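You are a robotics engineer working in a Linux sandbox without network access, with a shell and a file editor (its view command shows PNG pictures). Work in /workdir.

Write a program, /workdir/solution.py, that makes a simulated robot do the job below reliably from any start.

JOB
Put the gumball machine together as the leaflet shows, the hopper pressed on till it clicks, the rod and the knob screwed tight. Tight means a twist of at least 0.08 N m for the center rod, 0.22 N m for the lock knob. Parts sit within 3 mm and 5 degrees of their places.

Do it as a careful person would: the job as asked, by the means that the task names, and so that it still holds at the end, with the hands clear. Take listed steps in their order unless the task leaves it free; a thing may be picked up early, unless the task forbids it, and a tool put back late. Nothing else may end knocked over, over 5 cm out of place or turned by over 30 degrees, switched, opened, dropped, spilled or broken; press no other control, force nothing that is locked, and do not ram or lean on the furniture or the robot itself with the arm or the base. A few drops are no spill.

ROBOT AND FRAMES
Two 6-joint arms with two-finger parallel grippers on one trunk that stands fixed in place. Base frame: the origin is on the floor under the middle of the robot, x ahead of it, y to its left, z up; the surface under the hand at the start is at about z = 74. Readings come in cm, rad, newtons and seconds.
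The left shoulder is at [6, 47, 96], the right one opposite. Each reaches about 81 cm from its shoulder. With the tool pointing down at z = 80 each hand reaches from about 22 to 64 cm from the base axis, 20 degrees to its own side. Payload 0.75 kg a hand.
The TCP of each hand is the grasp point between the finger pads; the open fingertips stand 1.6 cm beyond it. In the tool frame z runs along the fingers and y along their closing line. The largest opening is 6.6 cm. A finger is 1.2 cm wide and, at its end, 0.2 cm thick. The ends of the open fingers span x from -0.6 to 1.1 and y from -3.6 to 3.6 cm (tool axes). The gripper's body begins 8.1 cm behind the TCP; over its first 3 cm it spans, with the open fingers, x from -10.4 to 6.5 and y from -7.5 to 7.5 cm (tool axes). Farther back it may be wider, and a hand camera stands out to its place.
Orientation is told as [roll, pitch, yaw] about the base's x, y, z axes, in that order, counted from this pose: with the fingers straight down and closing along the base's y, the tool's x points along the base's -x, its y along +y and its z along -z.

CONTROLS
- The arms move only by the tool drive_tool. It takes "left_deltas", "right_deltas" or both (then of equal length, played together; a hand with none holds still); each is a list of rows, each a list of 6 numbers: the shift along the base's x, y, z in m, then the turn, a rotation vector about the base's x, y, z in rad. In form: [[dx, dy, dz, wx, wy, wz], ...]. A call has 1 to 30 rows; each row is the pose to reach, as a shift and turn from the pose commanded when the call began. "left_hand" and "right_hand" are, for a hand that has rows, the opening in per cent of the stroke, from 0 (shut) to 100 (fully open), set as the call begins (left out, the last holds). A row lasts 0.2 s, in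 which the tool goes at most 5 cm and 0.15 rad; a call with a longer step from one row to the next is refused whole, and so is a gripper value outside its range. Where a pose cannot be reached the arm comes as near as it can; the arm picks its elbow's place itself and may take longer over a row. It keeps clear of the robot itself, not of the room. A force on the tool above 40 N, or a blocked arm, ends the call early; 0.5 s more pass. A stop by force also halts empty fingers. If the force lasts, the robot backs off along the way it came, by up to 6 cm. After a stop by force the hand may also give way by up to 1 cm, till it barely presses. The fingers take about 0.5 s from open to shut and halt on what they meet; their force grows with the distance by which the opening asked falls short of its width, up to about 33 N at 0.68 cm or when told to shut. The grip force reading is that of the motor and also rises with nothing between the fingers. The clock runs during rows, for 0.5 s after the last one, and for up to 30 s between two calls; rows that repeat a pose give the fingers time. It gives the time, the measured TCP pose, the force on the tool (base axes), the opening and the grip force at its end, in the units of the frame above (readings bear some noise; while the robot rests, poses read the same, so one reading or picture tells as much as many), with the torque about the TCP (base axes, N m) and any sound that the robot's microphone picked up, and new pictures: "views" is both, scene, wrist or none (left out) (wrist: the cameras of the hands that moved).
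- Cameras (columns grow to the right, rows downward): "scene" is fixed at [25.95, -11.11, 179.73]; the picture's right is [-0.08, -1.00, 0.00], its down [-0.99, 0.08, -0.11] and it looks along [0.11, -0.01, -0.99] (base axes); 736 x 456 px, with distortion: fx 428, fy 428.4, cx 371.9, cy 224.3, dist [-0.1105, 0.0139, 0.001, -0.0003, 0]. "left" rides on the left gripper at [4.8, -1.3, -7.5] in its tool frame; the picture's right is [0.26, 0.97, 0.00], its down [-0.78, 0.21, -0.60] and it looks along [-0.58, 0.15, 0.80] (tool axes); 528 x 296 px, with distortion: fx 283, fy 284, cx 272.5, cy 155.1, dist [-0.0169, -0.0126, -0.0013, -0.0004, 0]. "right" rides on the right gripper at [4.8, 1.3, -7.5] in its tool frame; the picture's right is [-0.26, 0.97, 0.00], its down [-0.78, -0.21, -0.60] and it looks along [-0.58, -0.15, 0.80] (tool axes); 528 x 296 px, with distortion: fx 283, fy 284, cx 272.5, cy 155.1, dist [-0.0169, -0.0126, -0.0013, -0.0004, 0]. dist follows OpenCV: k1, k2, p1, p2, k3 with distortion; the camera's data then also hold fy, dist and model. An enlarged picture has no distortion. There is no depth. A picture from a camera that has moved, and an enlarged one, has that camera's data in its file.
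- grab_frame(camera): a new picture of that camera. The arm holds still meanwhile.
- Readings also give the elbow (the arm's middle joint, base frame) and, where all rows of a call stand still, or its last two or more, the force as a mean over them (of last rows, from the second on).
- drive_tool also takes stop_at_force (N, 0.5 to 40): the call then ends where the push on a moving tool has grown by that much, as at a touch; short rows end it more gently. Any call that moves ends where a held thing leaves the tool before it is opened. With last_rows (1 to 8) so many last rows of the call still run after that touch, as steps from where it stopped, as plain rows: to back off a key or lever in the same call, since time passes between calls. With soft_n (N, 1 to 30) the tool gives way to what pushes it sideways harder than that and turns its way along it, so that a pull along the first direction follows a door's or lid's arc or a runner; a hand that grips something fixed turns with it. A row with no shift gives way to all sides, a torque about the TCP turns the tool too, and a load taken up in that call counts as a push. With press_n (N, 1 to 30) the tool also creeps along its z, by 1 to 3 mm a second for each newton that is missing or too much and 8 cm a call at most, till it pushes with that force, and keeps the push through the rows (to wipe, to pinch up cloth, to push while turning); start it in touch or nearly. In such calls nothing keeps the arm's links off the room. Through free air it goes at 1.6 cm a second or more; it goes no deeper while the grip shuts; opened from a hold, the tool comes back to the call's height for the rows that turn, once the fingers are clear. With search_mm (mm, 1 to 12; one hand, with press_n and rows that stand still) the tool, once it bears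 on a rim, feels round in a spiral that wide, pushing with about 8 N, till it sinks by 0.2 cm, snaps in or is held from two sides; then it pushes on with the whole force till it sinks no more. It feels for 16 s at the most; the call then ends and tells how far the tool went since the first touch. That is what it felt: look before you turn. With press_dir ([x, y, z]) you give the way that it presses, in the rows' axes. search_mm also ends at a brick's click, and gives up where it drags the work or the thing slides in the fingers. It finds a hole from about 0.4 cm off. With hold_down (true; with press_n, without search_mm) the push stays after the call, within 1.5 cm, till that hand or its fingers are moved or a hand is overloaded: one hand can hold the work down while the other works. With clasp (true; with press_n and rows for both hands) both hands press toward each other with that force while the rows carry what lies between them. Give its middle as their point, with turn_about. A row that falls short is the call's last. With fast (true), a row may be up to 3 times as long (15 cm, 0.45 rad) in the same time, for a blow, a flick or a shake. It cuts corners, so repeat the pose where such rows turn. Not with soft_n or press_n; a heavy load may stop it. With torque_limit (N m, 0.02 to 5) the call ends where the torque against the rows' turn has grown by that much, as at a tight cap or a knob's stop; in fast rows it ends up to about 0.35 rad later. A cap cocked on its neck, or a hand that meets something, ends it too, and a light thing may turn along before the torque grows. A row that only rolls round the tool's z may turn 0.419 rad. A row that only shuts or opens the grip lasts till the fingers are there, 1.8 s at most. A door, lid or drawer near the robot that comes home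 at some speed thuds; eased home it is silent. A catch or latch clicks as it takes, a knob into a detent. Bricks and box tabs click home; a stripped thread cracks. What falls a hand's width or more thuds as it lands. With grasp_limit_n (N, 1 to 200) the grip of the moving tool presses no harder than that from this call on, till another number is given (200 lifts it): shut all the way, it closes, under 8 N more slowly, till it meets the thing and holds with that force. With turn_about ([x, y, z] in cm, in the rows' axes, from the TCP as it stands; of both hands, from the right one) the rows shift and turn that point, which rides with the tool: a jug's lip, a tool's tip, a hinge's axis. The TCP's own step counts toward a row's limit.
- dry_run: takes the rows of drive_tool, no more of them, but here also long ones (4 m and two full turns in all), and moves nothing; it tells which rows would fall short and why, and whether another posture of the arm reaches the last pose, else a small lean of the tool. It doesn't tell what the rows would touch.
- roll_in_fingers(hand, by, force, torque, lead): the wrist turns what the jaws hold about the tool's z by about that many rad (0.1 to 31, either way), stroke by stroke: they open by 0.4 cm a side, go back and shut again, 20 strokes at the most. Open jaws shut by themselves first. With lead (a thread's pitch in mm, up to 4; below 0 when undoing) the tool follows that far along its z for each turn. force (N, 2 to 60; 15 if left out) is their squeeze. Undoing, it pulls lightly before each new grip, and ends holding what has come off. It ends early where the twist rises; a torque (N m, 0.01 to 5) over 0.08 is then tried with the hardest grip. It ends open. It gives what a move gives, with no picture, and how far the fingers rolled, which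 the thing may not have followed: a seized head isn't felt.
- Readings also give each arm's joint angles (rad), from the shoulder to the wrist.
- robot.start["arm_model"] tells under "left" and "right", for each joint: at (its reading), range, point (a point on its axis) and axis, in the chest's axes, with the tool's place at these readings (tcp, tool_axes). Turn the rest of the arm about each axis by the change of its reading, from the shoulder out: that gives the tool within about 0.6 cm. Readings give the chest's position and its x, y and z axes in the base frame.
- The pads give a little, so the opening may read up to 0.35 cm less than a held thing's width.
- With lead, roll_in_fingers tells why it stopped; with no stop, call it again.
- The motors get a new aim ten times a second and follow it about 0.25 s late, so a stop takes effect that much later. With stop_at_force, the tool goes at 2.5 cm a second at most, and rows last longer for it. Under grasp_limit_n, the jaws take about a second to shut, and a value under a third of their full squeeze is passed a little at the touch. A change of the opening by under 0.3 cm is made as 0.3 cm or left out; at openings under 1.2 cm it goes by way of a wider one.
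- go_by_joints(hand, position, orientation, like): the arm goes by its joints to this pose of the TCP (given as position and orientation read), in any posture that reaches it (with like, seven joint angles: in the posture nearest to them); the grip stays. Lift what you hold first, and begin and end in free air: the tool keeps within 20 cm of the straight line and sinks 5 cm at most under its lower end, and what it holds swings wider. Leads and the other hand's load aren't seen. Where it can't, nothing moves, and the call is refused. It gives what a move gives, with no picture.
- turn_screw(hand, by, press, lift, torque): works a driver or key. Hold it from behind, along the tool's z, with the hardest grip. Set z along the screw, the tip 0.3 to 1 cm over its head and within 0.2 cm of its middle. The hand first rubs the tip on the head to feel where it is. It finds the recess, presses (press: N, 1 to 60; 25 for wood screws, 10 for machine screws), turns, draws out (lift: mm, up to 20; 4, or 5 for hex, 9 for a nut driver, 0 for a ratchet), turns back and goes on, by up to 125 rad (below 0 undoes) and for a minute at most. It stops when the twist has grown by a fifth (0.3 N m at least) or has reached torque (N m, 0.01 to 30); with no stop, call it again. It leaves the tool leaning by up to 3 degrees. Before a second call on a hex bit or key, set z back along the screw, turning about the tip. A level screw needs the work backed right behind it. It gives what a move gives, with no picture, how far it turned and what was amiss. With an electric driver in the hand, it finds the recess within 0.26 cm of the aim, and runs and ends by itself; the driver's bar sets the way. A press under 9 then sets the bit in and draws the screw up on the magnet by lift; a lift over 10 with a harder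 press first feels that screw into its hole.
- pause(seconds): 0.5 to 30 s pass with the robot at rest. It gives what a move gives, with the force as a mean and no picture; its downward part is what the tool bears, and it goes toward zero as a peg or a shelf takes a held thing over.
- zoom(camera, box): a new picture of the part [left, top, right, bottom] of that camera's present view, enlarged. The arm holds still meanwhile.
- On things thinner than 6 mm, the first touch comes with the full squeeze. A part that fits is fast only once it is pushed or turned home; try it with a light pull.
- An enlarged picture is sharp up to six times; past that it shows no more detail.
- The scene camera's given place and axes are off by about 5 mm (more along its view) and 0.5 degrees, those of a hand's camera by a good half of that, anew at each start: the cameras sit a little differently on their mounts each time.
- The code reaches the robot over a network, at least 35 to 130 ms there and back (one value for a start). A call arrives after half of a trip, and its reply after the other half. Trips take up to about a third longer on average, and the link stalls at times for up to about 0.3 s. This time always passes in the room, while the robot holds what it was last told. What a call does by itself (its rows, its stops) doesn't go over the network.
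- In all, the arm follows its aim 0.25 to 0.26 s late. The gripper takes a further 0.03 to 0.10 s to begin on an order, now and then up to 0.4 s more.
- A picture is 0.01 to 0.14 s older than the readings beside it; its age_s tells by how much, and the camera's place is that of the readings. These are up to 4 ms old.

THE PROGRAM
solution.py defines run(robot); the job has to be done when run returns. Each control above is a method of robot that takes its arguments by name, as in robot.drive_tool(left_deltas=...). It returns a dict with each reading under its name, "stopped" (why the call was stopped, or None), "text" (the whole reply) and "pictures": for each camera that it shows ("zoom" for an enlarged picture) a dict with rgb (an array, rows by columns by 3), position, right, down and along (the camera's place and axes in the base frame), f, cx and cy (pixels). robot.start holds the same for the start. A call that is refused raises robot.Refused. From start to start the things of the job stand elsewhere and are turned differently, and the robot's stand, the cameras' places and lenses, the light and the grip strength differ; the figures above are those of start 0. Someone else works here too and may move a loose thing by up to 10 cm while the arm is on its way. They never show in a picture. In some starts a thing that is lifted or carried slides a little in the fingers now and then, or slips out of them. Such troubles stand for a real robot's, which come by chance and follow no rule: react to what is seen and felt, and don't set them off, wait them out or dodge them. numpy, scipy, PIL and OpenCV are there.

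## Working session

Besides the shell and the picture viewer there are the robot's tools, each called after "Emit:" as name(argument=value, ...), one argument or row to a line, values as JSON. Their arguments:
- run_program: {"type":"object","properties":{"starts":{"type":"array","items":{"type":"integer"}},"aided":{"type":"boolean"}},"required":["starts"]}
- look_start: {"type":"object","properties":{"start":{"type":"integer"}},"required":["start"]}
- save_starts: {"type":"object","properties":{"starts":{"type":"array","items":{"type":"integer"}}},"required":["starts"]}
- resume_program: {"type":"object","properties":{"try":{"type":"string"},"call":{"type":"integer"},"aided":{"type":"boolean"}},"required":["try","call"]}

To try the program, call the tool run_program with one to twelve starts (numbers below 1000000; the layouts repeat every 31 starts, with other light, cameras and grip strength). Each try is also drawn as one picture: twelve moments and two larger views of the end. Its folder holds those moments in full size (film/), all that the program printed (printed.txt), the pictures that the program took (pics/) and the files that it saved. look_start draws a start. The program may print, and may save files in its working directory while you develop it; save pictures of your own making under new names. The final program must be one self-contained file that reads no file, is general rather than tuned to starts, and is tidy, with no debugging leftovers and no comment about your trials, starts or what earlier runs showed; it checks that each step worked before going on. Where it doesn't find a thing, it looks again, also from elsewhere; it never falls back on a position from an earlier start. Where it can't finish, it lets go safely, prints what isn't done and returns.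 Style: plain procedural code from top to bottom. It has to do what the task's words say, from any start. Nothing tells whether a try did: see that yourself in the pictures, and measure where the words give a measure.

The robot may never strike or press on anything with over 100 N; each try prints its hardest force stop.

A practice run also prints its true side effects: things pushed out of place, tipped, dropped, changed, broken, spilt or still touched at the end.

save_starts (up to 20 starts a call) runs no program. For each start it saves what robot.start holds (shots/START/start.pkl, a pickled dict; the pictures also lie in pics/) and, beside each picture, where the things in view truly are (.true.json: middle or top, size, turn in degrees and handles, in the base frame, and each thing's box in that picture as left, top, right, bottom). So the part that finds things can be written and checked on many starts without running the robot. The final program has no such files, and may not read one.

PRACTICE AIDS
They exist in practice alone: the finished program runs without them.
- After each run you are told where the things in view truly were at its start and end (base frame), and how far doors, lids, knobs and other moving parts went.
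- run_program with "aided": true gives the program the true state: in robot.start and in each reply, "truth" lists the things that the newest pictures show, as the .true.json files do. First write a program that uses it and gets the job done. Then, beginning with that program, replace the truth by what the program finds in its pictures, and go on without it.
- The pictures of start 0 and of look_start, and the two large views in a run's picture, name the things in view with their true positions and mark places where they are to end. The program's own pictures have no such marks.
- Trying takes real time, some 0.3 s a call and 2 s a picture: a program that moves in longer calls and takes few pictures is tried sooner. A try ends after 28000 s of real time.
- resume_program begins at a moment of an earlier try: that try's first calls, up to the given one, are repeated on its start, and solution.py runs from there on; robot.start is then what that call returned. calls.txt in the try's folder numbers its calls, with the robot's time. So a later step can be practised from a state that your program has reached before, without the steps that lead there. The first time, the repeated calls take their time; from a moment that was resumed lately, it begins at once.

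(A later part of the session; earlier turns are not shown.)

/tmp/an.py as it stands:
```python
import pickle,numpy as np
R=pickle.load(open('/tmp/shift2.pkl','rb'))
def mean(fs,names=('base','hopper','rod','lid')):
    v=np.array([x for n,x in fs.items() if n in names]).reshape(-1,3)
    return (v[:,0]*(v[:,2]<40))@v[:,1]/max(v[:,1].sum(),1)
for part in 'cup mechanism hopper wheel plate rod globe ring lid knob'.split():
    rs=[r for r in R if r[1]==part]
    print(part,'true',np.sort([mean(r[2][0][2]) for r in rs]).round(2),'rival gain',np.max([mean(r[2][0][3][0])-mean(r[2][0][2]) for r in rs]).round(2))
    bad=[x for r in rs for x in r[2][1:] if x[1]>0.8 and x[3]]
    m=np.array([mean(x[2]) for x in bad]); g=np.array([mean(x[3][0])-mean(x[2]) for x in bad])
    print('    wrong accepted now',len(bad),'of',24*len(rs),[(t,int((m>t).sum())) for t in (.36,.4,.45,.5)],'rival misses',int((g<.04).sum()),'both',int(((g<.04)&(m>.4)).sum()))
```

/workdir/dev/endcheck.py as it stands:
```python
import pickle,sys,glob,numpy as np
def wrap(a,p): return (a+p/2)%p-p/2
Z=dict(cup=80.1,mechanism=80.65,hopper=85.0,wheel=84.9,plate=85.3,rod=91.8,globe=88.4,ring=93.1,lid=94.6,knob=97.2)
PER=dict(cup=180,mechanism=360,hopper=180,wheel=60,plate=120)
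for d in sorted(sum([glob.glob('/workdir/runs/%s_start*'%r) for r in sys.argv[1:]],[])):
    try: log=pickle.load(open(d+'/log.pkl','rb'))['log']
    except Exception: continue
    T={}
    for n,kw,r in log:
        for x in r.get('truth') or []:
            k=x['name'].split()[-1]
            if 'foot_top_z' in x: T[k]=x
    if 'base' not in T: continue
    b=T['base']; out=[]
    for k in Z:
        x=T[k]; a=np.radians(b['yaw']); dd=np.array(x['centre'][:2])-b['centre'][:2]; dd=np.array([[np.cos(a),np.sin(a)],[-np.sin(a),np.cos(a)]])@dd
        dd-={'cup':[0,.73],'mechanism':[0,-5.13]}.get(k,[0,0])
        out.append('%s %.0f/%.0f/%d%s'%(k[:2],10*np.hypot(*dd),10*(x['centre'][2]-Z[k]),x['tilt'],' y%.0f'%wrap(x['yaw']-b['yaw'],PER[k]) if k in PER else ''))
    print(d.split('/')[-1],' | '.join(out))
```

Emit:
run_program(
  starts=[322,323,324,325,326,327,328,329,330,331,332,333],
  aided=true,
)

```text
start 322: the program ran to its end; ended at 1955 s after 1102 calls; force stops 0; side effects: none; picture: runs/091_start322/film.png
truly, at the start (base frame, cm): machine base middle [45.7, -14.2, 78.5], turned -95.0 degrees; coin cup middle [31.3, -17.3, 75.9], turned 142.0 degrees; coin mechanism middle [33.5, 8.8, 76.2], turned 19.0 degrees; candy wheel middle [58.2, -0.6, 75.2], turned -72.0 degrees; brush plate middle [60.2, -13.7, 74.8], turned 105.0 degrees; globe middle [49.8, -50.2, 78.8], turned 140.0 degrees; sealing ring middle [29.5, -32.7, 74.6], turned 118.0 degrees; machine lid middle [45.7, -30.9, 75.5], turned 94.0 degrees; hopper middle [64.0, 17.9, 76.5], turned -134.0 degrees; center rod middle [58.3, -27.5, 79.9], turned 90.0 degrees; lock knob middle [34.0, -4.9, 75.0], turned 137.0 degrees
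truly, at the end (base frame, cm): machine base middle [42.7, -17.8, 78.5], turned -96.0 degrees; coin mechanism middle [37.5, -17.4, 80.6], turned -95.0 degrees; candy wheel middle [42.7, -17.9, 84.9], turned -95.0 degrees; brush plate middle [42.9, -18.1, 85.3], turned 25.0 degrees; globe middle [42.7, -17.9, 88.4], turned 167.0 degrees; sealing ring middle [42.7, -17.8, 93.1], turned 145.0 degrees; machine lid middle [42.7, -17.8, 94.6], turned 62.0 degrees; hopper middle [42.7, -17.8, 85.0], turned 84.0 degrees; lock knob middle [42.7, -17.8, 97.2], turned -31.0 degrees; green lead middle [36.1, -66.5, 74.3]; green plug middle [46.8, -61.3, 74.6], turned -90.0 degrees; green plug middle [46.8, -71.7, 74.6], turned -90.0 degrees; green tray middle [51.6, 44.5, 75.4], turned -90.0 degrees; blue plug middle [46.8, -78.3, 74.6], turned -90.0 degrees

start 323: the program ran to its end; ended at 1665 s after 977 calls; force stops 0; side effects: none; picture: runs/091_start323/film.png
truly, at the start (base frame, cm): machine base middle [53.2, -13.6, 78.5], turned -86.0 degrees; coin cup middle [50.1, 13.5, 75.9], turned 56.0 degrees; coin mechanism middle [30.6, 13.9, 76.2], turned 9.0 degrees; candy wheel middle [35.8, -10.1, 75.2], turned 79.0 degrees; brush plate middle [52.5, 3.9, 74.8], turned -111.0 degrees; globe middle [51.2, -46.5, 78.8], turned -148.0 degrees; sealing ring middle [26.2, -22.9, 74.6], turned -44.0 degrees; machine lid middle [33.8, -38.0, 75.5], turned 124.0 degrees; hopper middle [36.2, 2.9, 76.5], turned 163.0 degrees; center rod middle [53.3, -27.5, 79.9], turned 90.0 degrees; lock knob middle [36.6, -22.9, 75.0], turned 148.0 degrees; gumball machine leaflet middle [74.6, -10.8, 87.3], turned -88.0 degrees
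truly, at the end (base frame, cm): machine base middle [45.2, -17.9, 78.5], turned -88.0 degrees; coin cup middle [46.0, -18.0, 80.1], turned -88.0 degrees; coin mechanism middle [40.1, -18.2, 80.7], turned -88.0 degrees; candy wheel middle [45.3, -18.0, 84.9], turned 34.0 degrees; brush plate middle [45.1, -18.0, 85.3], turned -88.0 degrees; globe middle [45.3, -18.0, 88.4], turned -113.0 degrees; machine lid middle [45.3, -17.9, 94.6], turned 122.0 degrees; hopper middle [45.2, -17.9, 85.0], turned 92.0 degrees; lock knob middle [36.6, -22.9, 75.0], turned 148.0 degrees; green lead middle [31.0, -66.5, 74.3]; green plug middle [41.7, -61.3, 74.6], turned -90.0 degrees; green plug middle [41.7, -71.7, 74.6], turned -90.0 degrees; green tray middle [46.6, 44.5, 75.4], turned -90.0 degrees; blue plug middle [41.8, -78.3, 74.6], turned -90.0 degrees; price flag middle [63.8, 50.0, 78.8], turned -90.0 degrees

start 324: the program ran to its end; ended at 2152 s after 1232 calls; force stops 0; side effects: none; picture: runs/091_start324/film.png
truly, at the start (base frame, cm): machine base middle [49.7, -16.0, 78.5], turned 4.0 degrees; coin cup middle [30.2, -5.4, 75.9], turned -166.0 degrees; coin mechanism middle [56.0, 12.8, 76.2], turned 172.0 degrees; candy wheel middle [54.6, -3.0, 75.2], turned -179.0 degrees; brush plate middle [30.8, 8.3, 74.8], turned -119.0 degrees; globe middle [49.1, -42.7, 78.8], turned -112.0 degrees; sealing ring middle [31.7, -25.1, 74.6], turned 46.0 degrees; machine lid middle [30.2, -42.9, 75.5], turned 48.0 degrees; hopper middle [42.7, 6.2, 76.5], turned -9.0 degrees; center rod middle [53.3, -27.5, 79.9], turned 90.0 degrees; lock knob middle [41.2, -4.2, 75.0], turned 20.0 degrees; gumball machine leaflet middle [72.4,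 -19.4, 87.3], turned -95.0 degrees
truly, at the end (base frame, cm): machine base middle [43.1, -18.6, 78.5], turned 8.0 degrees; coin cup middle [43.1, -17.8, 80.1], turned -172.0 degrees; coin mechanism middle [43.8, -23.8, 80.6], turned 7.0 degrees; candy wheel middle [43.1, -18.5, 84.9], turned -172.0 degrees; brush plate middle [42.8, -18.4, 85.3], turned -112.0 degrees; globe middle [43.2, -18.7, 88.4], turned -104.0 degrees; sealing ring middle [43.2, -18.6, 93.1], turned -37.0 degrees; machine lid middle [43.1, -18.6, 94.6], turned 53.0 degrees; hopper middle [43.1, -18.6, 85.0], turned 8.0 degrees; center rod middle [43.1, -18.6, 91.8], turned 67.0 degrees; lock knob middle [43.1, -18.6, 97.2], turned -54.0 degrees; green lead middle [31.1, -66.5, 74.3]; green plug middle [41.8, -61.3, 74.6], turned -90.0 degrees; green plug middle [41.8, -71.7, 74.6], turned -90.0 degrees; green tray middle [46.6, 44.5, 75.4], turned -90.0 degrees; blue plug middle [41.8, -78.3, 74.6], turned -90.0 degrees

start 325: the program ran to its end; ended at 2252 s after 1299 calls; force stops 0; side effects: none; picture: runs/091_start325/film.png
truly, at the start (base frame, cm): machine base middle [43.1, -2.2, 78.5], turned -91.0 degrees; coin cup middle [30.3, 13.2, 75.9], turned -75.0 degrees; coin mechanism middle [53.2, 23.9, 76.2], turned -67.0 degrees; candy wheel middle [48.6, 12.0, 75.2], turned -124.0 degrees; brush plate middle [56.9, 1.0, 74.8], turned 140.0 degrees; globe middle [58.4, -30.3, 78.8], turned -39.0 degrees; sealing ring middle [28.4, -6.3, 74.6], turned -106.0 degrees; machine lid middle [30.3, -36.6, 75.5], turned -32.0 degrees; hopper middle [38.3, 25.6, 76.5], turned -9.0 degrees; center rod middle [53.3, -12.5, 79.9], turned 90.0 degrees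; lock knob middle [46.0, -30.9, 75.0], turned 118.0 degrees; green plug middle [41.8, -46.3, 74.6], turned -90.0 degrees; green lead middle [31.1, -51.5, 74.3]
truly, at the end (base frame, cm): machine base middle [39.8, -18.3, 78.5], turned -91.0 degrees; coin mechanism middle [34.6, -18.3, 80.6], turned -91.0 degrees; candy wheel middle [39.9, -18.3, 84.9], turned -151.0 degrees; brush plate middle [40.1, -18.1, 85.3], turned 149.0 degrees; globe middle [39.9, -18.3, 88.4], turned -71.0 degrees; sealing ring middle [40.0, -18.2, 93.1], turned -107.0 degrees; machine lid middle [40.0, -18.3, 94.6], turned -37.0 degrees; hopper middle [39.8, -18.3, 85.0], turned -91.0 degrees; center rod middle [39.8, -18.3, 91.8], turned 58.0 degrees; lock knob middle [39.8, -18.3, 97.2], turned 22.0 degrees; green lead middle [31.1, -51.5, 74.3]; green plug middle [41.8, -56.7, 74.6], turned -90.0 degrees; blue plug middle [41.8, -63.3, 74.6], turned -90.0 degrees; green plug middle [41.8, -46.3, 74.6], turned -90.0 degrees; green tray middle [46.6, 59.5, 75.4], turned -90.0 degrees; price flag middle [63.8, 54.0, 78.8], turned -90.0 degrees

start 326: the program ran to its end; ended at 2075 s after 1156 calls; force stops 0; side effects: none; picture: runs/091_start326/film.png
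truly, at the start (base frame, cm): machine base middle [45.2, 5.5, 78.5], turned 111.0 degrees; coin cup middle [63.1, 10.4, 75.9], turned -146.0 degrees; coin mechanism middle [31.7, 25.8, 76.2], turned 109.0 degrees; candy wheel middle [61.4, -0.8, 75.2], turned -82.0 degrees; brush plate middle [64.9, 25.1, 74.8], turned 65.0 degrees; globe middle [63.8, -23.8, 78.8], turned -61.0 degrees; sealing ring middle [37.2, -16.0, 74.6], turned 21.0 degrees; machine lid middle [38.4, -33.8, 75.5], turned 19.0 degrees; hopper middle [46.0, 23.3, 76.5], turned 63.0 degrees; center rod middle [58.3, -12.5, 79.9], turned 90.0 degrees; lock knob middle [28.4, 4.5, 75.0], turned -46.0 degrees; blue plug middle [46.8, -63.3, 74.6], turned -90.0 degrees; green plug middle [46.7, -56.7, 74.6], turned -90.0 degrees; green lead middle [36.0, -51.5, 74.3]; green plug middle [46.7, -46.3, 74.6], turned -90.0 degrees; green tray middle [51.6, 59.5, 75.4], turned -90.0 degrees
truly, at the end (base frame, cm): machine base middle [33.8, -17.0, 78.5], turned 111.0 degrees; brush plate middle [33.9, -17.4, 85.3], turned -9.0 degrees; globe middle [33.8, -17.1, 88.4], turned -132.0 degrees; sealing ring middle [33.9, -17.1, 93.1], turned -17.0 degrees; machine lid middle [33.8, -17.1, 94.6], turned 12.0 degrees; hopper middle [33.8, -17.0, 85.0], turned 110.0 degrees; center rod middle [33.8, -17.0, 91.8], turned 111.0 degrees; lock knob middle [33.8, -17.0, 97.2], turned -132.0 degrees; green lead middle [36.0, -51.5, 74.3]; green plug middle [46.7, -56.7, 74.6], turned -90.0 degrees; blue plug middle [46.8, -63.3, 74.6], turned -90.0 degrees; green plug middle [46.7, -46.3, 74.6], turned -90.0 degrees; green tray middle [51.6, 59.5, 75.4], turned -90.0 degrees

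start 327: the program ran to its end; ended at 2650 s after 1478 calls; force stops 0; side effects: none; picture: runs/091_start327/film.png
truly, at the start (base frame, cm): machine base middle [40.9, -9.0, 78.5], turned -105.0 degrees; coin cup middle [46.1, 23.5, 75.9], turned 33.0 degrees; coin mechanism middle [33.7, 24.2, 76.2], turned -16.0 degrees; candy wheel middle [57.2, -8.5, 75.2], turned 137.0 degrees; brush plate middle [58.0, 14.1, 74.8], turned -88.0 degrees; globe middle [47.6, -32.0, 78.8], turned 175.0 degrees; sealing ring middle [29.6, 7.7, 74.6], turned -7.0 degrees; machine lid middle [30.9, -33.7, 75.5], turned -12.0 degrees; hopper middle [45.4, 11.1, 76.5], turned 169.0 degrees; center rod middle [53.3, -17.5, 79.9], turned 90.0 degrees; lock knob middle [54.8, 6.4, 75.0], turned 2.0 degrees; green tray middle [46.6, 54.5, 75.4], turned -90.0 degrees; price flag middle [63.8, 49.0, 78.8], turned -90.0 degrees
truly, at the end (base frame, cm): machine base middle [38.4, -13.6, 78.5], turned -106.0 degrees; coin cup middle [39.3, -13.7, 80.1], turned -106.0 degrees; coin mechanism middle [33.4, -12.2, 80.7], turned -106.0 degrees; brush plate middle [38.2, -13.6, 85.3], turned -106.0 degrees; globe middle [38.5, -13.6, 88.4], turned -169.0 degrees; sealing ring middle [38.5, -13.7, 93.1], turned -114.0 degrees; machine lid middle [38.4, -13.7, 94.6], turned -30.0 degrees; hopper middle [38.4, -13.6, 85.0], turned 75.0 degrees; center rod middle [38.4, -13.6, 91.8], turned 43.0 degrees; lock knob middle [38.4, -13.6, 97.2], turned 101.0 degrees; green lead middle [31.1, -56.5, 74.3]; green plug middle [41.8, -61.7, 74.6], turned -90.0 degrees; green plug middle [41.8, -51.3, 74.6], turned -90.0 degrees; blue plug middle [41.8, -68.3, 74.6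], turned -90.0 degrees; green tray middle [46.6, 54.5, 75.4], turned -90.0 degrees; price flag middle [63.8, 60.0, 78.8], turned -90.0 degrees

start 328: the program ran to its end; ended at 1080 s after 685 calls; force stops 0; side effects: none; picture: runs/091_start328/film.png
truly, at the start (base frame, cm): machine base middle [45.9, -12.1, 78.5], turned 147.0 degrees; coin cup middle [41.7, 6.1, 75.9], turned 9.0 degrees; coin mechanism middle [40.5, 14.6, 76.2], turned -156.0 degrees; candy wheel middle [64.3, -7.0, 75.2], turned -119.0 degrees; brush plate middle [67.5, 23.5, 74.8], turned 55.0 degrees; globe middle [51.3, -30.2, 78.8], turned 161.0 degrees; sealing ring middle [29.3, -15.8, 74.6], turned 46.0 degrees; machine lid middle [34.8, -40.9, 75.5], turned 54.0 degrees; hopper middle [53.5, 15.8, 76.5], turned 0.0 degrees; center rod middle [58.3, -17.5, 79.9], turned 90.0 degrees; lock knob middle [31.4, 2.7, 75.0], turned -176.0 degrees
truly, at the end (base frame, cm): machine base middle [40.0, -20.6, 78.5], turned 150.0 degrees; coin cup middle [39.7, -21.3, 80.1], turned -30.0 degrees; coin mechanism middle [42.6, -16.2, 80.7], turned 150.0 degrees; candy wheel middle [40.0, -20.7, 84.9], turned -149.0 degrees; brush plate middle [39.8, -20.7, 85.3], turned -90.0 degrees; globe middle [51.3, -30.2, 78.8], turned 161.0 degrees; sealing ring middle [29.3, -15.8, 74.6], turned 46.0 degrees; machine lid middle [34.8, -40.9, 75.5], turned 54.0 degrees; hopper middle [40.0, -20.6, 85.0], turned -30.0 degrees; center rod middle [55.7, -20.8, 74.7], turned 52.0 degrees; lock knob middle [31.4, 2.7, 75.0], turned -176.0 degrees; green lead middle [36.0, -56.5, 74.3]; green plug middle [46.7, -61.7, 74.6], turned -90.0 degrees; green plug middle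 [46.7, -51.3, 74.6], turned -90.0 degrees; blue plug middle [46.8, -68.3, 74.6], turned -90.0 degrees; green tray middle [51.6, 54.5, 75.4], turned -90.0 degrees

start 329: the program ran to its end; ended at 1823 s after 1035 calls; force stops 0; side effects: none; picture: runs/091_start329/film.png
truly, at the start (base frame, cm): machine base middle [46.7, -10.5, 78.5], turned 173.0 degrees; coin cup middle [31.7, -0.7, 75.9], turned 87.0 degrees; coin mechanism middle [31.8, -12.7, 76.2], turned 98.0 degrees; candy wheel middle [64.7, 8.1, 75.2], turned 70.0 degrees; brush plate middle [62.8, -8.8, 74.8], turned -133.0 degrees; globe middle [62.8, -38.7, 78.8], turned 70.0 degrees; sealing ring middle [31.3, -24.2, 74.6], turned -134.0 degrees; machine lid middle [40.6, -37.9, 75.5], turned -70.0 degrees; hopper middle [46.4, 8.2, 76.5], turned -110.0 degrees; center rod middle [58.3, -22.5, 79.9], turned 90.0 degrees; lock knob middle [45.1, -27.5, 75.0], turned -102.0 degrees; green plug middle [46.7, -56.3, 74.6], turned -90.0 degrees
truly, at the end (base frame, cm): machine base middle [43.0, -13.2, 78.5], turned 173.0 degrees; coin mechanism middle [43.7, -8.1, 80.7], turned 173.0 degrees; candy wheel middle [43.0, -13.3, 84.9], turned -7.0 degrees; brush plate middle [43.2, -13.0, 85.3], turned 172.0 degrees; globe middle [43.0, -13.3, 88.4], turned 124.0 degrees; sealing ring middle [43.1, -13.2, 93.1], turned -110.0 degrees; machine lid middle [43.1, -13.2, 94.6], turned -75.0 degrees; hopper middle [43.0, -13.2, 85.0], turned 173.0 degrees; center rod middle [43.0, -13.2, 91.8], turned 112.0 degrees; lock knob middle [43.0, -13.2, 97.2], turned 84.0 degrees; green lead middle [36.0, -61.5, 74.3]; green plug middle [46.7, -56.3, 74.6], turned -90.0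 degrees; green plug middle [46.7, -66.7, 74.6], turned -90.0 degrees; blue plug middle [46.8, -73.3, 74.6], turned -90.0 degrees; green tray middle [51.6, 49.5, 75.4], turned -90.0 degrees

start 330: the program ran to its end; ended at 2165 s after 1195 calls; force stops 0; side effects: none; picture: runs/091_start330/film.png
truly, at the start (base frame, cm): machine base middle [41.1, -13.1, 78.5], turned -89.0 degrees; coin cup middle [28.2, -15.3, 75.9], turned 9.0 degrees; coin mechanism middle [31.1, 17.7, 76.2], turned -166.0 degrees; candy wheel middle [50.5, 7.1, 75.2], turned 113.0 degrees; brush plate middle [57.5, 17.8, 74.8], turned 61.0 degrees; globe middle [55.7, -34.3, 78.8], turned -151.0 degrees; sealing ring middle [36.0, -27.5, 74.6], turned -7.0 degrees; machine lid middle [36.8, -41.9, 75.5], turned 64.0 degrees; hopper middle [55.6, -7.9, 76.5], turned -169.0 degrees; center rod middle [53.3, -22.5, 79.9], turned 90.0 degrees; lock knob middle [32.9, 2.7, 75.0], turned 15.0 degrees
truly, at the end (base frame, cm): machine base middle [40.6, -13.8, 78.5], turned -91.0 degrees; coin mechanism middle [35.4, -13.7, 80.7], turned -91.0 degrees; candy wheel middle [40.6, -13.8, 84.9], turned 88.0 degrees; brush plate middle [40.7, -14.1, 85.3], turned 29.0 degrees; globe middle [40.7, -13.8, 88.4], turned -90.0 degrees; sealing ring middle [40.7, -13.9, 93.1], turned 52.0 degrees; machine lid middle [40.6, -13.9, 94.6], turned 95.0 degrees; hopper middle [40.6, -13.8, 85.0], turned 89.0 degrees; lock knob middle [40.6, -13.8, 97.2], turned -58.0 degrees; green lead middle [31.0, -61.5, 74.3]; green plug middle [41.7, -56.3, 74.6], turned -90.0 degrees; green plug middle [41.7, -66.7, 74.6], turned -90.0 degrees; green tray middle [46.6, 49.5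, 75.4], turned -90.0 degrees; blue plug middle [41.8, -73.3, 74.6], turned -90.0 degrees; price flag middle [63.8, 55.0, 78.8], turned -90.0 degrees

start 331: the program ran to its end; ended at 2135 s after 1240 calls; force stops 0; side effects: none; picture: runs/091_start331/film.png
truly, at the start (base frame, cm): machine base middle [41.5, -2.3, 78.5], turned 109.0 degrees; coin cup middle [45.5, 25.2, 75.9], turned -16.0 degrees; coin mechanism middle [31.0, 18.2, 76.2], turned -1.0 degrees; candy wheel middle [59.5, -6.3, 75.2], turned -123.0 degrees; brush plate middle [62.6, 21.5, 74.8], turned 74.0 degrees; globe middle [60.8, -30.9, 78.8], turned 169.0 degrees; sealing ring middle [33.3, -17.2, 74.6], turned 89.0 degrees; machine lid middle [42.4, -32.1, 75.5], turned -143.0 degrees; hopper middle [43.5, 13.8, 76.5], turned -79.0 degrees; center rod middle [58.3, -17.5, 79.9], turned 90.0 degrees; lock knob middle [63.8, 10.1, 75.0], turned -34.0 degrees; gumball machine leaflet middle [80.7, -8.4, 87.3], turned -91.0 degrees; green plug middle [46.7, -51.3, 74.6], turned -90.0 degrees
truly, at the end (base frame, cm): machine base middle [40.6, -13.5, 78.5], turned 110.0 degrees; coin cup middle [39.9, -13.8, 80.1], turned -70.0 degrees; coin mechanism middle [45.5, -11.8, 80.6], turned 110.0 degrees; brush plate middle [40.6, -13.8, 85.3], turned -10.0 degrees; globe middle [40.7, -13.6, 88.4], turned -107.0 degrees; sealing ring middle [40.7, -13.6, 93.1], turned 81.0 degrees; machine lid middle [40.6, -13.6, 94.6], turned -145.0 degrees; hopper middle [40.6, -13.5, 85.0], turned -70.0 degrees; center rod middle [40.6, -13.5, 91.8], turned 110.0 degrees; lock knob middle [40.6, -13.5, 97.2], turned -146.0 degrees; green lead middle [36.0, -56.5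, 74.3]; green plug middle [46.7, -61.7, 74.6], turned -90.0 degrees; green plug middle [46.7, -51.3, 74.6], turned -90.0 degrees; blue plug middle [46.8, -68.3, 74.6], turned -90.0 degrees; green tray middle [51.6, 54.5, 75.4], turned -90.0 degrees

start 332: the program ran to its end; ended at 2055 s after 1144 calls; force stops 0; side effects: none; picture: runs/091_start332/film.png
truly, at the start (base frame, cm): machine base middle [42.6, -1.5, 78.5], turned -89.0 degrees; coin cup middle [29.3, 15.1, 75.9], turned 105.0 degrees; coin mechanism middle [33.9, 22.9, 76.2], turned -72.0 degrees; candy wheel middle [56.7, -8.7, 75.2], turned 54.0 degrees; brush plate middle [63.7, 19.9, 74.8], turned 48.0 degrees; globe middle [55.0, -32.8, 78.8], turned 93.0 degrees; sealing ring middle [27.8, -9.2, 74.6], turned 19.0 degrees; machine lid middle [32.0, -31.8, 75.5], turned -137.0 degrees; hopper middle [46.7, 16.5, 76.5], turned -92.0 degrees; center rod middle [53.3, -17.5, 79.9], turned 90.0 degrees; lock knob middle [31.1, 4.6, 75.0], turned -159.0 degrees; price flag middle [63.8, 49.0, 78.8], turned -90.0 degrees; green tray middle [46.6, 54.5, 75.4], turned -90.0 degrees; price flag middle [63.8, 60.0, 78.8], turned -90.0 degrees
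truly, at the end (base frame, cm): machine base middle [40.4, -13.2, 78.5], turned -90.0 degrees; coin mechanism middle [35.3, -13.3, 80.7], turned -90.0 degrees; candy wheel middle [40.4, -13.3, 84.9], turned 29.0 degrees; brush plate middle [40.2, -13.4, 85.3], turned -89.0 degrees; globe middle [40.5, -13.3, 88.4], turned 95.0 degrees; sealing ring middle [40.5, -13.4, 93.1], turned 16.0 degrees; machine lid middle [40.4, -13.3, 94.6], turned -134.0 degrees; hopper middle [40.4, -13.2, 85.0], turned 91.0 degrees; center rod middle [40.4, -13.2, 91.8], turned 119.0 degrees; lock knob middle [40.4, -13.2, 97.2], turned 70.0 degrees; green lead middle [31.0, -56.5, 74.3]; green plug middle [41.7, -61.7, 74.6], turned -90.0 degrees; green plug middle [41.7, -51.3, 74.6], turned -90.0 degrees; blue plug middle [41.8, -68.3, 74.6], turned -90.0 degrees; green tray middle [46.6, 54.5, 75.4], turned -90.0 degrees; price flag middle [63.8, 60.0, 78.8], turned -90.0 degrees

start 333: the program ran to its end; ended at 1921 s after 1104 calls; force stops 0; side effects: none; picture: runs/091_start333/film.png
truly, at the start (base frame, cm): machine base middle [47.9, -9.6, 78.5], turned -96.0 degrees; coin cup middle [29.6, 16.9, 75.9], turned 40.0 degrees; coin mechanism middle [31.9, -2.9, 76.2], turned 101.0 degrees; candy wheel middle [55.5, 4.8, 75.2], turned 74.0 degrees; brush plate middle [59.1, 19.8, 74.8], turned 173.0 degrees; globe middle [52.7, -32.4, 78.8], turned -37.0 degrees; sealing ring middle [31.9, -14.4, 74.6], turned -50.0 degrees; machine lid middle [33.8, -29.5, 75.5], turned -75.0 degrees; hopper middle [40.6, 14.5, 76.5], turned 4.0 degrees; center rod middle [58.3, -17.5, 79.9], turned 90.0 degrees; lock knob middle [58.6, -8.4, 75.0],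 turned 14.0 degrees
truly, at the end (base frame, cm): machine base middle [36.5, -15.9, 78.5], turned -101.0 degrees; coin mechanism middle [31.5, -14.8, 80.7], turned -101.0 degrees; candy wheel middle [36.5, -15.9, 84.9], turned 19.0 degrees; brush plate middle [36.7, -15.7, 85.3], turned 139.0 degrees; globe middle [36.6, -15.9, 88.4], turned -50.0 degrees; sealing ring middle [36.7, -15.9, 93.1], turned -34.0 degrees; machine lid middle [36.6, -15.9, 94.6], turned 68.0 degrees; hopper middle [36.5, -15.9, 85.0], turned -101.0 degrees; center rod middle [36.5, -15.9, 91.8], turned 94.0 degrees; lock knob middle [36.5, -15.9, 97.2], turned -63.0 degrees; green lead middle [36.0, -56.5, 74.3]; green plug middle [46.7, -61.7, 74.6], turned -90.0 degrees; green plug middle [46.7, -51.3, 74.6], turned -90.0 degrees; blue plug middle [46.8, -68.3, 74.6], turned -90.0 degrees; green tray middle [51.6, 54.5, 75.4], turned -90.0 degrees
```

```bash
cd /workdir; grep -E "trying again|Stopped|put together|pop|thud|stuck|Traceback" runs/091_start*/dbg.txt | cut -c10-150; dev/py dev/endcheck.py 091; grep -h "moved?" runs/091*/dbg.txt | awk '{print $3-$4, $2}' | sort -rn | head -5
```

```text
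start322/dbg.txt:The gumball machine is put together.
start323/dbg.txt:   #408 drive_tool: heard: thud | stopped in row 6 (right hand): the held thing left the tool; the commanded pose is now the
start323/dbg.txt:wheel: the wheel slipped out of the fingers; trying again
start323/dbg.txt:   stuck knob
start323/dbg.txt:   stuck knob
start323/dbg.txt:   stuck knob
start323/dbg.txt:   stuck knob
start323/dbg.txt:   stuck knob
start323/dbg.txt:   stuck knob
start323/dbg.txt:   stuck knob
start323/dbg.txt:knob: the knob can't be brought within reach; trying again
start323/dbg.txt:   stuck knob
start323/dbg.txt:   stuck knob
start323/dbg.txt:   stuck knob
start323/dbg.txt:   stuck knob
start323/dbg.txt:   stuck knob
start323/dbg.txt:   stuck knob
start323/dbg.txt:knob: the knob can't be brought within reach; trying again
start323/dbg.txt:   stuck knob
start323/dbg.txt:   stuck knob
start323/dbg.txt:   stuck knob
start323/dbg.txt:   stuck knob
start323/dbg.txt:   stuck knob
start323/dbg.txt:   stuck knob
start323/dbg.txt:knob: the knob can't be brought within reach; trying again
start323/dbg.txt:   stuck knob
start323/dbg.txt:   stuck knob
start323/dbg.txt:   stuck knob
start323/dbg.txt:   stuck knob
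start323/dbg.txt:   stuck knob
start323/dbg.txt:   stuck knob
start323/dbg.txt:knob: the knob can't be brought within reach; trying again
start323/dbg.txt:   stuck knob
start323/dbg.txt:   stuck knob
start323/dbg.txt:   stuck knob
start323/dbg.txt:   stuck knob
start323/dbg.txt:   stuck knob
start323/dbg.txt:   stuck knob
start323/dbg.txt:knob: the knob can't be brought within reach; trying again
start323/dbg.txt:   stuck knob
start323/dbg.txt:   stuck knob
start323/dbg.txt:   stuck knob
start323/dbg.txt:   stuck knob
start323/dbg.txt:   stuck knob
start323/dbg.txt:   stuck knob
start323/dbg.txt:Stopped: the knob can't be brought within reach. Not done: knob.
start324/dbg.txt:The gumball machine is put together.
start325/dbg.txt:wheel: the wheel slipped out of the fingers; trying again
start325/dbg.txt:plate: the plate didn't come between the fingers; trying again
start325/dbg.txt:lid: the lid isn't where it was; trying again
start325/dbg.txt:The gumball machine is put together.
start326/dbg.txt:The gumball machine is put together.
start327/dbg.txt:cup: the cup doesn't go into its place; trying again
start327/dbg.txt:The gumball machine is put together.
start328/dbg.txt:mechanism: the mechanism slipped out of the fingers; trying again
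start328/dbg.txt:wheel: the wheel slipped out of the fingers; trying again
start328/dbg.txt:rod: the rod slipped out of the fingers; trying again
start328/dbg.txt:   #630 drive_tool: heard: thud
start328/dbg.txt:   stuck rod
start328/dbg.txt:   stuck rod
start328/dbg.txt:   stuck rod
start328/dbg.txt:   stuck rod
start328/dbg.txt:   stuck rod
start328/dbg.txt:   stuck rod
start328/dbg.txt:rod: the rod can't be brought within reach; trying again
start328/dbg.txt:   stuck rod
start328/dbg.txt:   stuck rod
start328/dbg.txt:   stuck rod
start328/dbg.txt:   stuck rod
start328/dbg.txt:   stuck rod
start328/dbg.txt:   stuck rod
start328/dbg.txt:rod: the rod can't be brought within reach; trying again
start328/dbg.txt:   stuck rod
start328/dbg.txt:   stuck rod
start328/dbg.txt:   stuck rod
start328/dbg.txt:   stuck rod
start328/dbg.txt:   stuck rod
start328/dbg.txt:   stuck rod
start328/dbg.txt:rod: the rod can't be brought within reach; trying again
start328/dbg.txt:   stuck rod
start328/dbg.txt:   stuck rod
start328/dbg.txt:   stuck rod
start328/dbg.txt:   stuck rod
start328/dbg.txt:   stuck rod
start328/dbg.txt:   stuck rod
start328/dbg.txt:rod: the rod can't be brought within reach; trying again
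start328/dbg.txt:   stuck rod
start328/dbg.txt:   stuck rod
start328/dbg.txt:   stuck rod
start328/dbg.txt:   stuck rod
start328/dbg.txt:   stuck rod
start328/dbg.txt:   stuck rod
start328/dbg.txt:Stopped: the rod can't be brought within reach. Not done: rod, globe, ring, lid, knob.
start329/dbg.txt:knob: the knob isn't where it was; trying again
start329/dbg.txt:The gumball machine is put together.
start330/dbg.txt:The gumball machine is put together.
start331/dbg.txt:   #869 drive_tool: heard: thud | stopped in row 7 (right hand): the held thing left the tool; the commanded pose is now the
start331/dbg.txt:lid: the lid slipped out of the fingers; trying again
start331/dbg.txt:The gumball machine is put together.
start332/dbg.txt:The gumball machine is put together.
start333/dbg.txt:The gumball machine is put together.
091_start322 cu 1/0/0 y0 | me 2/-1/0 y1 | ho 0/0/0 y0 | wh 1/0/0 y1 | pl 4/0/0 y1 | ro 0/0/0 | gl 1/0/0 | ri 0/0/0 | li 0/0/0 | kn 0/0/0
091_start323 cu 1/0/0 y0 | me 1/0/0 y0 | ho 0/0/0 y0 | wh 1/0/0 y2 | pl 1/0/0 y0 | ro 0/0/0 | gl 1/0/0 | ri 2/0/0 | li 1/0/0 | kn 99/-222/0
091_start324 cu 1/0/0 y0 | me 1/-1/0 y-1 | ho 0/0/0 y0 | wh 1/0/0 y0 | pl 4/0/0 y0 | ro 0/0/0 | gl 1/0/0 | ri 1/0/0 | li 0/0/0 | kn 0/0/0
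091_start325 cu 2/0/0 y1 | me 1/-1/0 y0 | ho 0/0/0 y0 | wh 1/0/0 y0 | pl 4/0/0 y0 | ro 0/0/0 | gl 1/0/0 | ri 2/0/0 | li 2/0/0 | kn 0/0/0
091_start326 cu 1/0/0 y0 | me 1/0/1 y0 | ho 0/0/0 y-1 | wh 1/0/0 y1 | pl 4/0/0 y0 | ro 0/0/0 | gl 1/0/0 | ri 1/0/0 | li 1/0/0 | kn 0/0/0
091_start327 cu 2/0/0 y0 | me 1/0/0 y0 | ho 0/0/0 y1 | wh 0/0/0 y0 | pl 2/0/0 y0 | ro 0/0/0 | gl 1/0/0 | ri 1/0/0 | li 1/0/0 | kn 0/0/0
091_start328 cu 1/0/0 y0 | me 1/0/0 y0 | ho 0/0/0 y0 | wh 1/0/0 y1 | pl 2/0/0 y0 | ro 157/-171/91 | gl 148/-96/0 | ri 117/-185/0 | li 210/-191/0 | kn 248/-222/0
091_start329 cu 1/0/0 y0 | me 1/0/1 y0 | ho 0/0/0 y0 | wh 1/0/0 y0 | pl 3/0/0 y-1 | ro 0/0/0 | gl 1/0/0 | ri 1/0/0 | li 1/0/0 | kn 0/0/0
091_start330 cu 2/0/0 y0 | me 1/0/0 y0 | ho 0/0/0 y0 | wh 0/0/0 y-1 | pl 3/0/0 y0 | ro 0/0/0 | gl 1/0/0 | ri 1/0/0 | li 1/0/0 | kn 0/0/0
091_start331 cu 1/0/0 y0 | me 1/-1/0 y0 | ho 0/0/0 y0 | wh 0/0/0 y-1 | pl 3/0/0 y0 | ro 0/0/0 | gl 1/0/0 | ri 1/0/0 | li 1/0/0 | kn 0/0/0
091_start332 cu 2/0/0 y0 | me 1/0/0 y0 | ho 0/0/0 y1 | wh 1/0/0 y-1 | pl 3/0/0 y1 | ro 0/0/0 | gl 1/0/0 | ri 2/0/0 | li 1/0/0 | kn 0/0/0
091_start333 cu 1/0/0 y0 | me 1/0/1 y0 | ho 0/0/0 y0 | wh 0/0/0 y0 | pl 3/0/0 y0 | ro 0/0/0 | gl 1/0/0 | ri 2/0/0 | li 1/0/0 | kn 0/0/0
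0.05 0.85
0.04 1.06
0.04 0.48
0.03 0.86
0.03 0.7
```

```bash
cd /workdir; grep -E "relay|slide|fetch|stuck|CHECKPOINT [a-z]*[0-9]? |lost" runs/091_start323/dbg.txt | head -40 | cut -c1-120; echo; grep -E "relay|slide|fetch|stuck|CHECKPOINT [a-z]*[0-9]? |lost|thud|slipped|CAND" runs/091_start328/dbg.txt | tail -62 | head -32| cut -c1-120; cat dev/plansim.py | head -70; sed -i 's/rival misses.,int((g<.04).sum())/rival misses'"'"',int((g<.04).sum()),int((g<.08).sum())/' /tmp/an.py; python3 /tmp/an.py | grep wrong | sed 's/.*rival/rival/'
```

```text
CHECKPOINT cup 30
   relay wheel 0.6 right [26.  -9.5] 0
   slide right [-7.31 -3.54  0.02] 11 10
   relay cup 5.2 left [36. -7.] 10
   fetch cup 0.9 0
CHECKPOINT mechanism 170
   relay mechanism 4.5 left [27.25  6.75] 0
   fetch mechanism 1.9 0
CHECKPOINT hopper 288
   fetch hopper 0.6 0
CHECKPOINT wheel 378
   lost ['base']
   fetch wheel 0.1 0
CHECKPOINT wheel2 409
   lost ['wheel']
   fetch wheel 0.1 0
CHECKPOINT plate 475
   fetch plate 2.5 36
CHECKPOINT rod 545
   stuck knob
   fetch rod 1.2 10
CHECKPOINT globe 729
   fetch globe 0.2 0
CHECKPOINT ring 799
   fetch ring 0.4 0
CHECKPOINT lid 882
   fetch lid 0.0 0
CHECKPOINT knob 942
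   stuck knob
   stuck knob
   stuck knob
   stuck knob
   stuck knob
   stuck knob
CHECKPOINT knob2 949
   lost ['knob']
   stuck knob
   stuck knob
   stuck knob
   stuck knob

   relay hopper 2.7 left [37.25 -3.25] 0
   fetch hopper 0.3 0
CHECKPOINT wheel 390
   fetch wheel 3.7 36
wheel: the wheel slipped out of the fingers; trying again
CHECKPOINT wheel2 416
   lost ['wheel']
   CAND scene wheel 0.97 0.78 [63.68 -7.68] True
   fetch wheel 3.9 43
CHECKPOINT plate 486
   relay plate 4.2 left [39.75 -3.25] 28
   fetch plate 0.3 0
CHECKPOINT rod 606
   fetch rod 1.2 10
rod: the rod slipped out of the fingers; trying again
CHECKPOINT rod2 629
   #630 drive_tool: heard: thud
   lost ['rod']
   CAND scene rod 0.28 0.64 [ 51.78 -17.42] False
   stuck rod
   stuck rod
   stuck rod
   stuck rod
   stuck rod
   stuck rod
CHECKPOINT rod3 640
   lost ['rod']
   CAND right rod 0.24 0.61 [ 52.   -17.48] False
   stuck rod
   stuck rod
   stuck rod
   stuck rod
from load import *
import load,builtins
REL={'hopper':(-24,6,10,45,67),'lid':(-27,-13,-26,-3,70),'cup':(-29,5,-8,43,68),'mechanism':(-29,4,8,42,67),'ring':(-30,-4,-15,36,70),'knob':(-30,9,-5,33,69),'plate':(-28,10,8,43,70),'wheel':(-31,8,-6,42,73),'base':(-22,0,1,22,64),'globe':(-11,6,-23,-11,63)}
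import os; SEED=int(os.environ.get("SEED",0))
def layout(s):
    w=world_of(s%31)
    if s<31: return w
    rg=np.random.default_rng(s); rod=placed(w,'rod')[:3,3]
    for n in REL: del w['local'][n]
    for n in ['base','globe','hopper','lid','ring','wheel','plate','cup','mechanism','knob']:
        for k in range(2000):
            a,b,c,d,f=REL[n]; T=pose([rod[0]+rg.uniform(a,b),rod[1]+rg.uniform(c,d),74],yaw=rg.uniform(0,6.3)); F=footprint(n,T)
            if min(from_shoulder(T[:3,3],h) for h in HANDS)<f and F[:,0].min()>max(rod[0]-35,21) and F[:,0].max()<rod[0]+11.5 and min(sideways_gap(t,F).min() for t in obstacles(w))>2: break
        set_frame(w,n,'table',pose(-74*UP)@T,np.zeros(6))
    return w
def sim(s,verbose=False):
    w=layout(s); log=[]; rod=placed(w,'rod')[:3,3]
    mark_out(w,~((GRID[...,1]<rod[1]-32)&(GRID[...,0]<rod[0]-9))&~((GRID[...,1]<rod[1]-28)&(GRID[...,0]>rod[0]-5)))
    load.print=builtins.print if verbose else lambda *a:None
    def pick_(w,name,hand,grip):
        view_pose(w,hand,name,yaw_of(placed(w,name)@grip@pose(rot=DOWN)))
        w['held'][hand]=name; w['g']=(hand[0],round(np.degrees(tilt_of(grip@pose(rot=DOWN)))))
    def put_(w,hand,place):
        n=w['held'].pop(hand); set_frame(w,n,'table',pose(-74*UP)@place,np.zeros(6)); log.append('%s>%s%d'%(n[:2],*w['g']))
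    def slide_(w,hand,grip,shift):
        w['local']['base']=pose(shift)@w['local']['base']; log.append('S%s%.0f/%d'%(hand[0],length(shift),np.degrees(tilt_of(grip@pose(rot=DOWN)))))
    load.pick=pick_; load.put_down=put_; load.slide_base=slide_; load.review=lambda w:None
    rg=np.random.default_rng(s+SEED); last={}
    def jitter():
        c=rg.normal(size=2)*.3
        for n in BODIES:
            if w['parent'][n]=='table':
                d=np.r_[c+rg.normal(size=2)*.12,0]; w['local'][n]=pose(d-last.get(n,0))@w['local'][n]; last[n]=d
    try:
        for name in SEATS:
            jitter()
            prepare(w,name); fetch(w,name); w['held'].clear()
            if w['g'][1]: log.append('%s~%d'%(name[:2],w['g'][1]))
            S=seat_pose(w,name); host=SEATS[name][0]
            w['read']['right']=pose(S[:3,3]+5*UP,DOWN); yy=[yaw_of(watch_pose(w,S[:3,3]+UP*SEATS[name][3],y)@pose(rot=DOWN)) for y in (FROM_SIDE,FROM_FRONT)]
            if name in ('cup','knob'): log.append('(%d)'%np.degrees(yy[1]-yy[0]))
            set_frame(w,name,host,inverse(placed(w,host))@S,np.zeros(6))
    except Trouble as t: log.append('TROUBLE %s: %s'%(name,t))
    return log,w
if __name__=='__main__':
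    for s in eval(sys.argv[1]):
        t=time.time(); log,w=sim(s,len(sys.argv)>2); builtins.print(s,' '.join(log),placed(w,'base')[:2,3].round(),'%ds'%(time.time()-t),flush=True)
rival misses 0 1 both 0
rival misses 0 0 both 0
rival misses 0 0 both 0
rival misses 0 1 both 0
rival misses 0 0 both 0
rival misses 0 0 both 0
rival misses 0 0 both 0
rival misses 0 1 both 0
rival misses 2 2 both 0
rival misses 4 4 both 0
```

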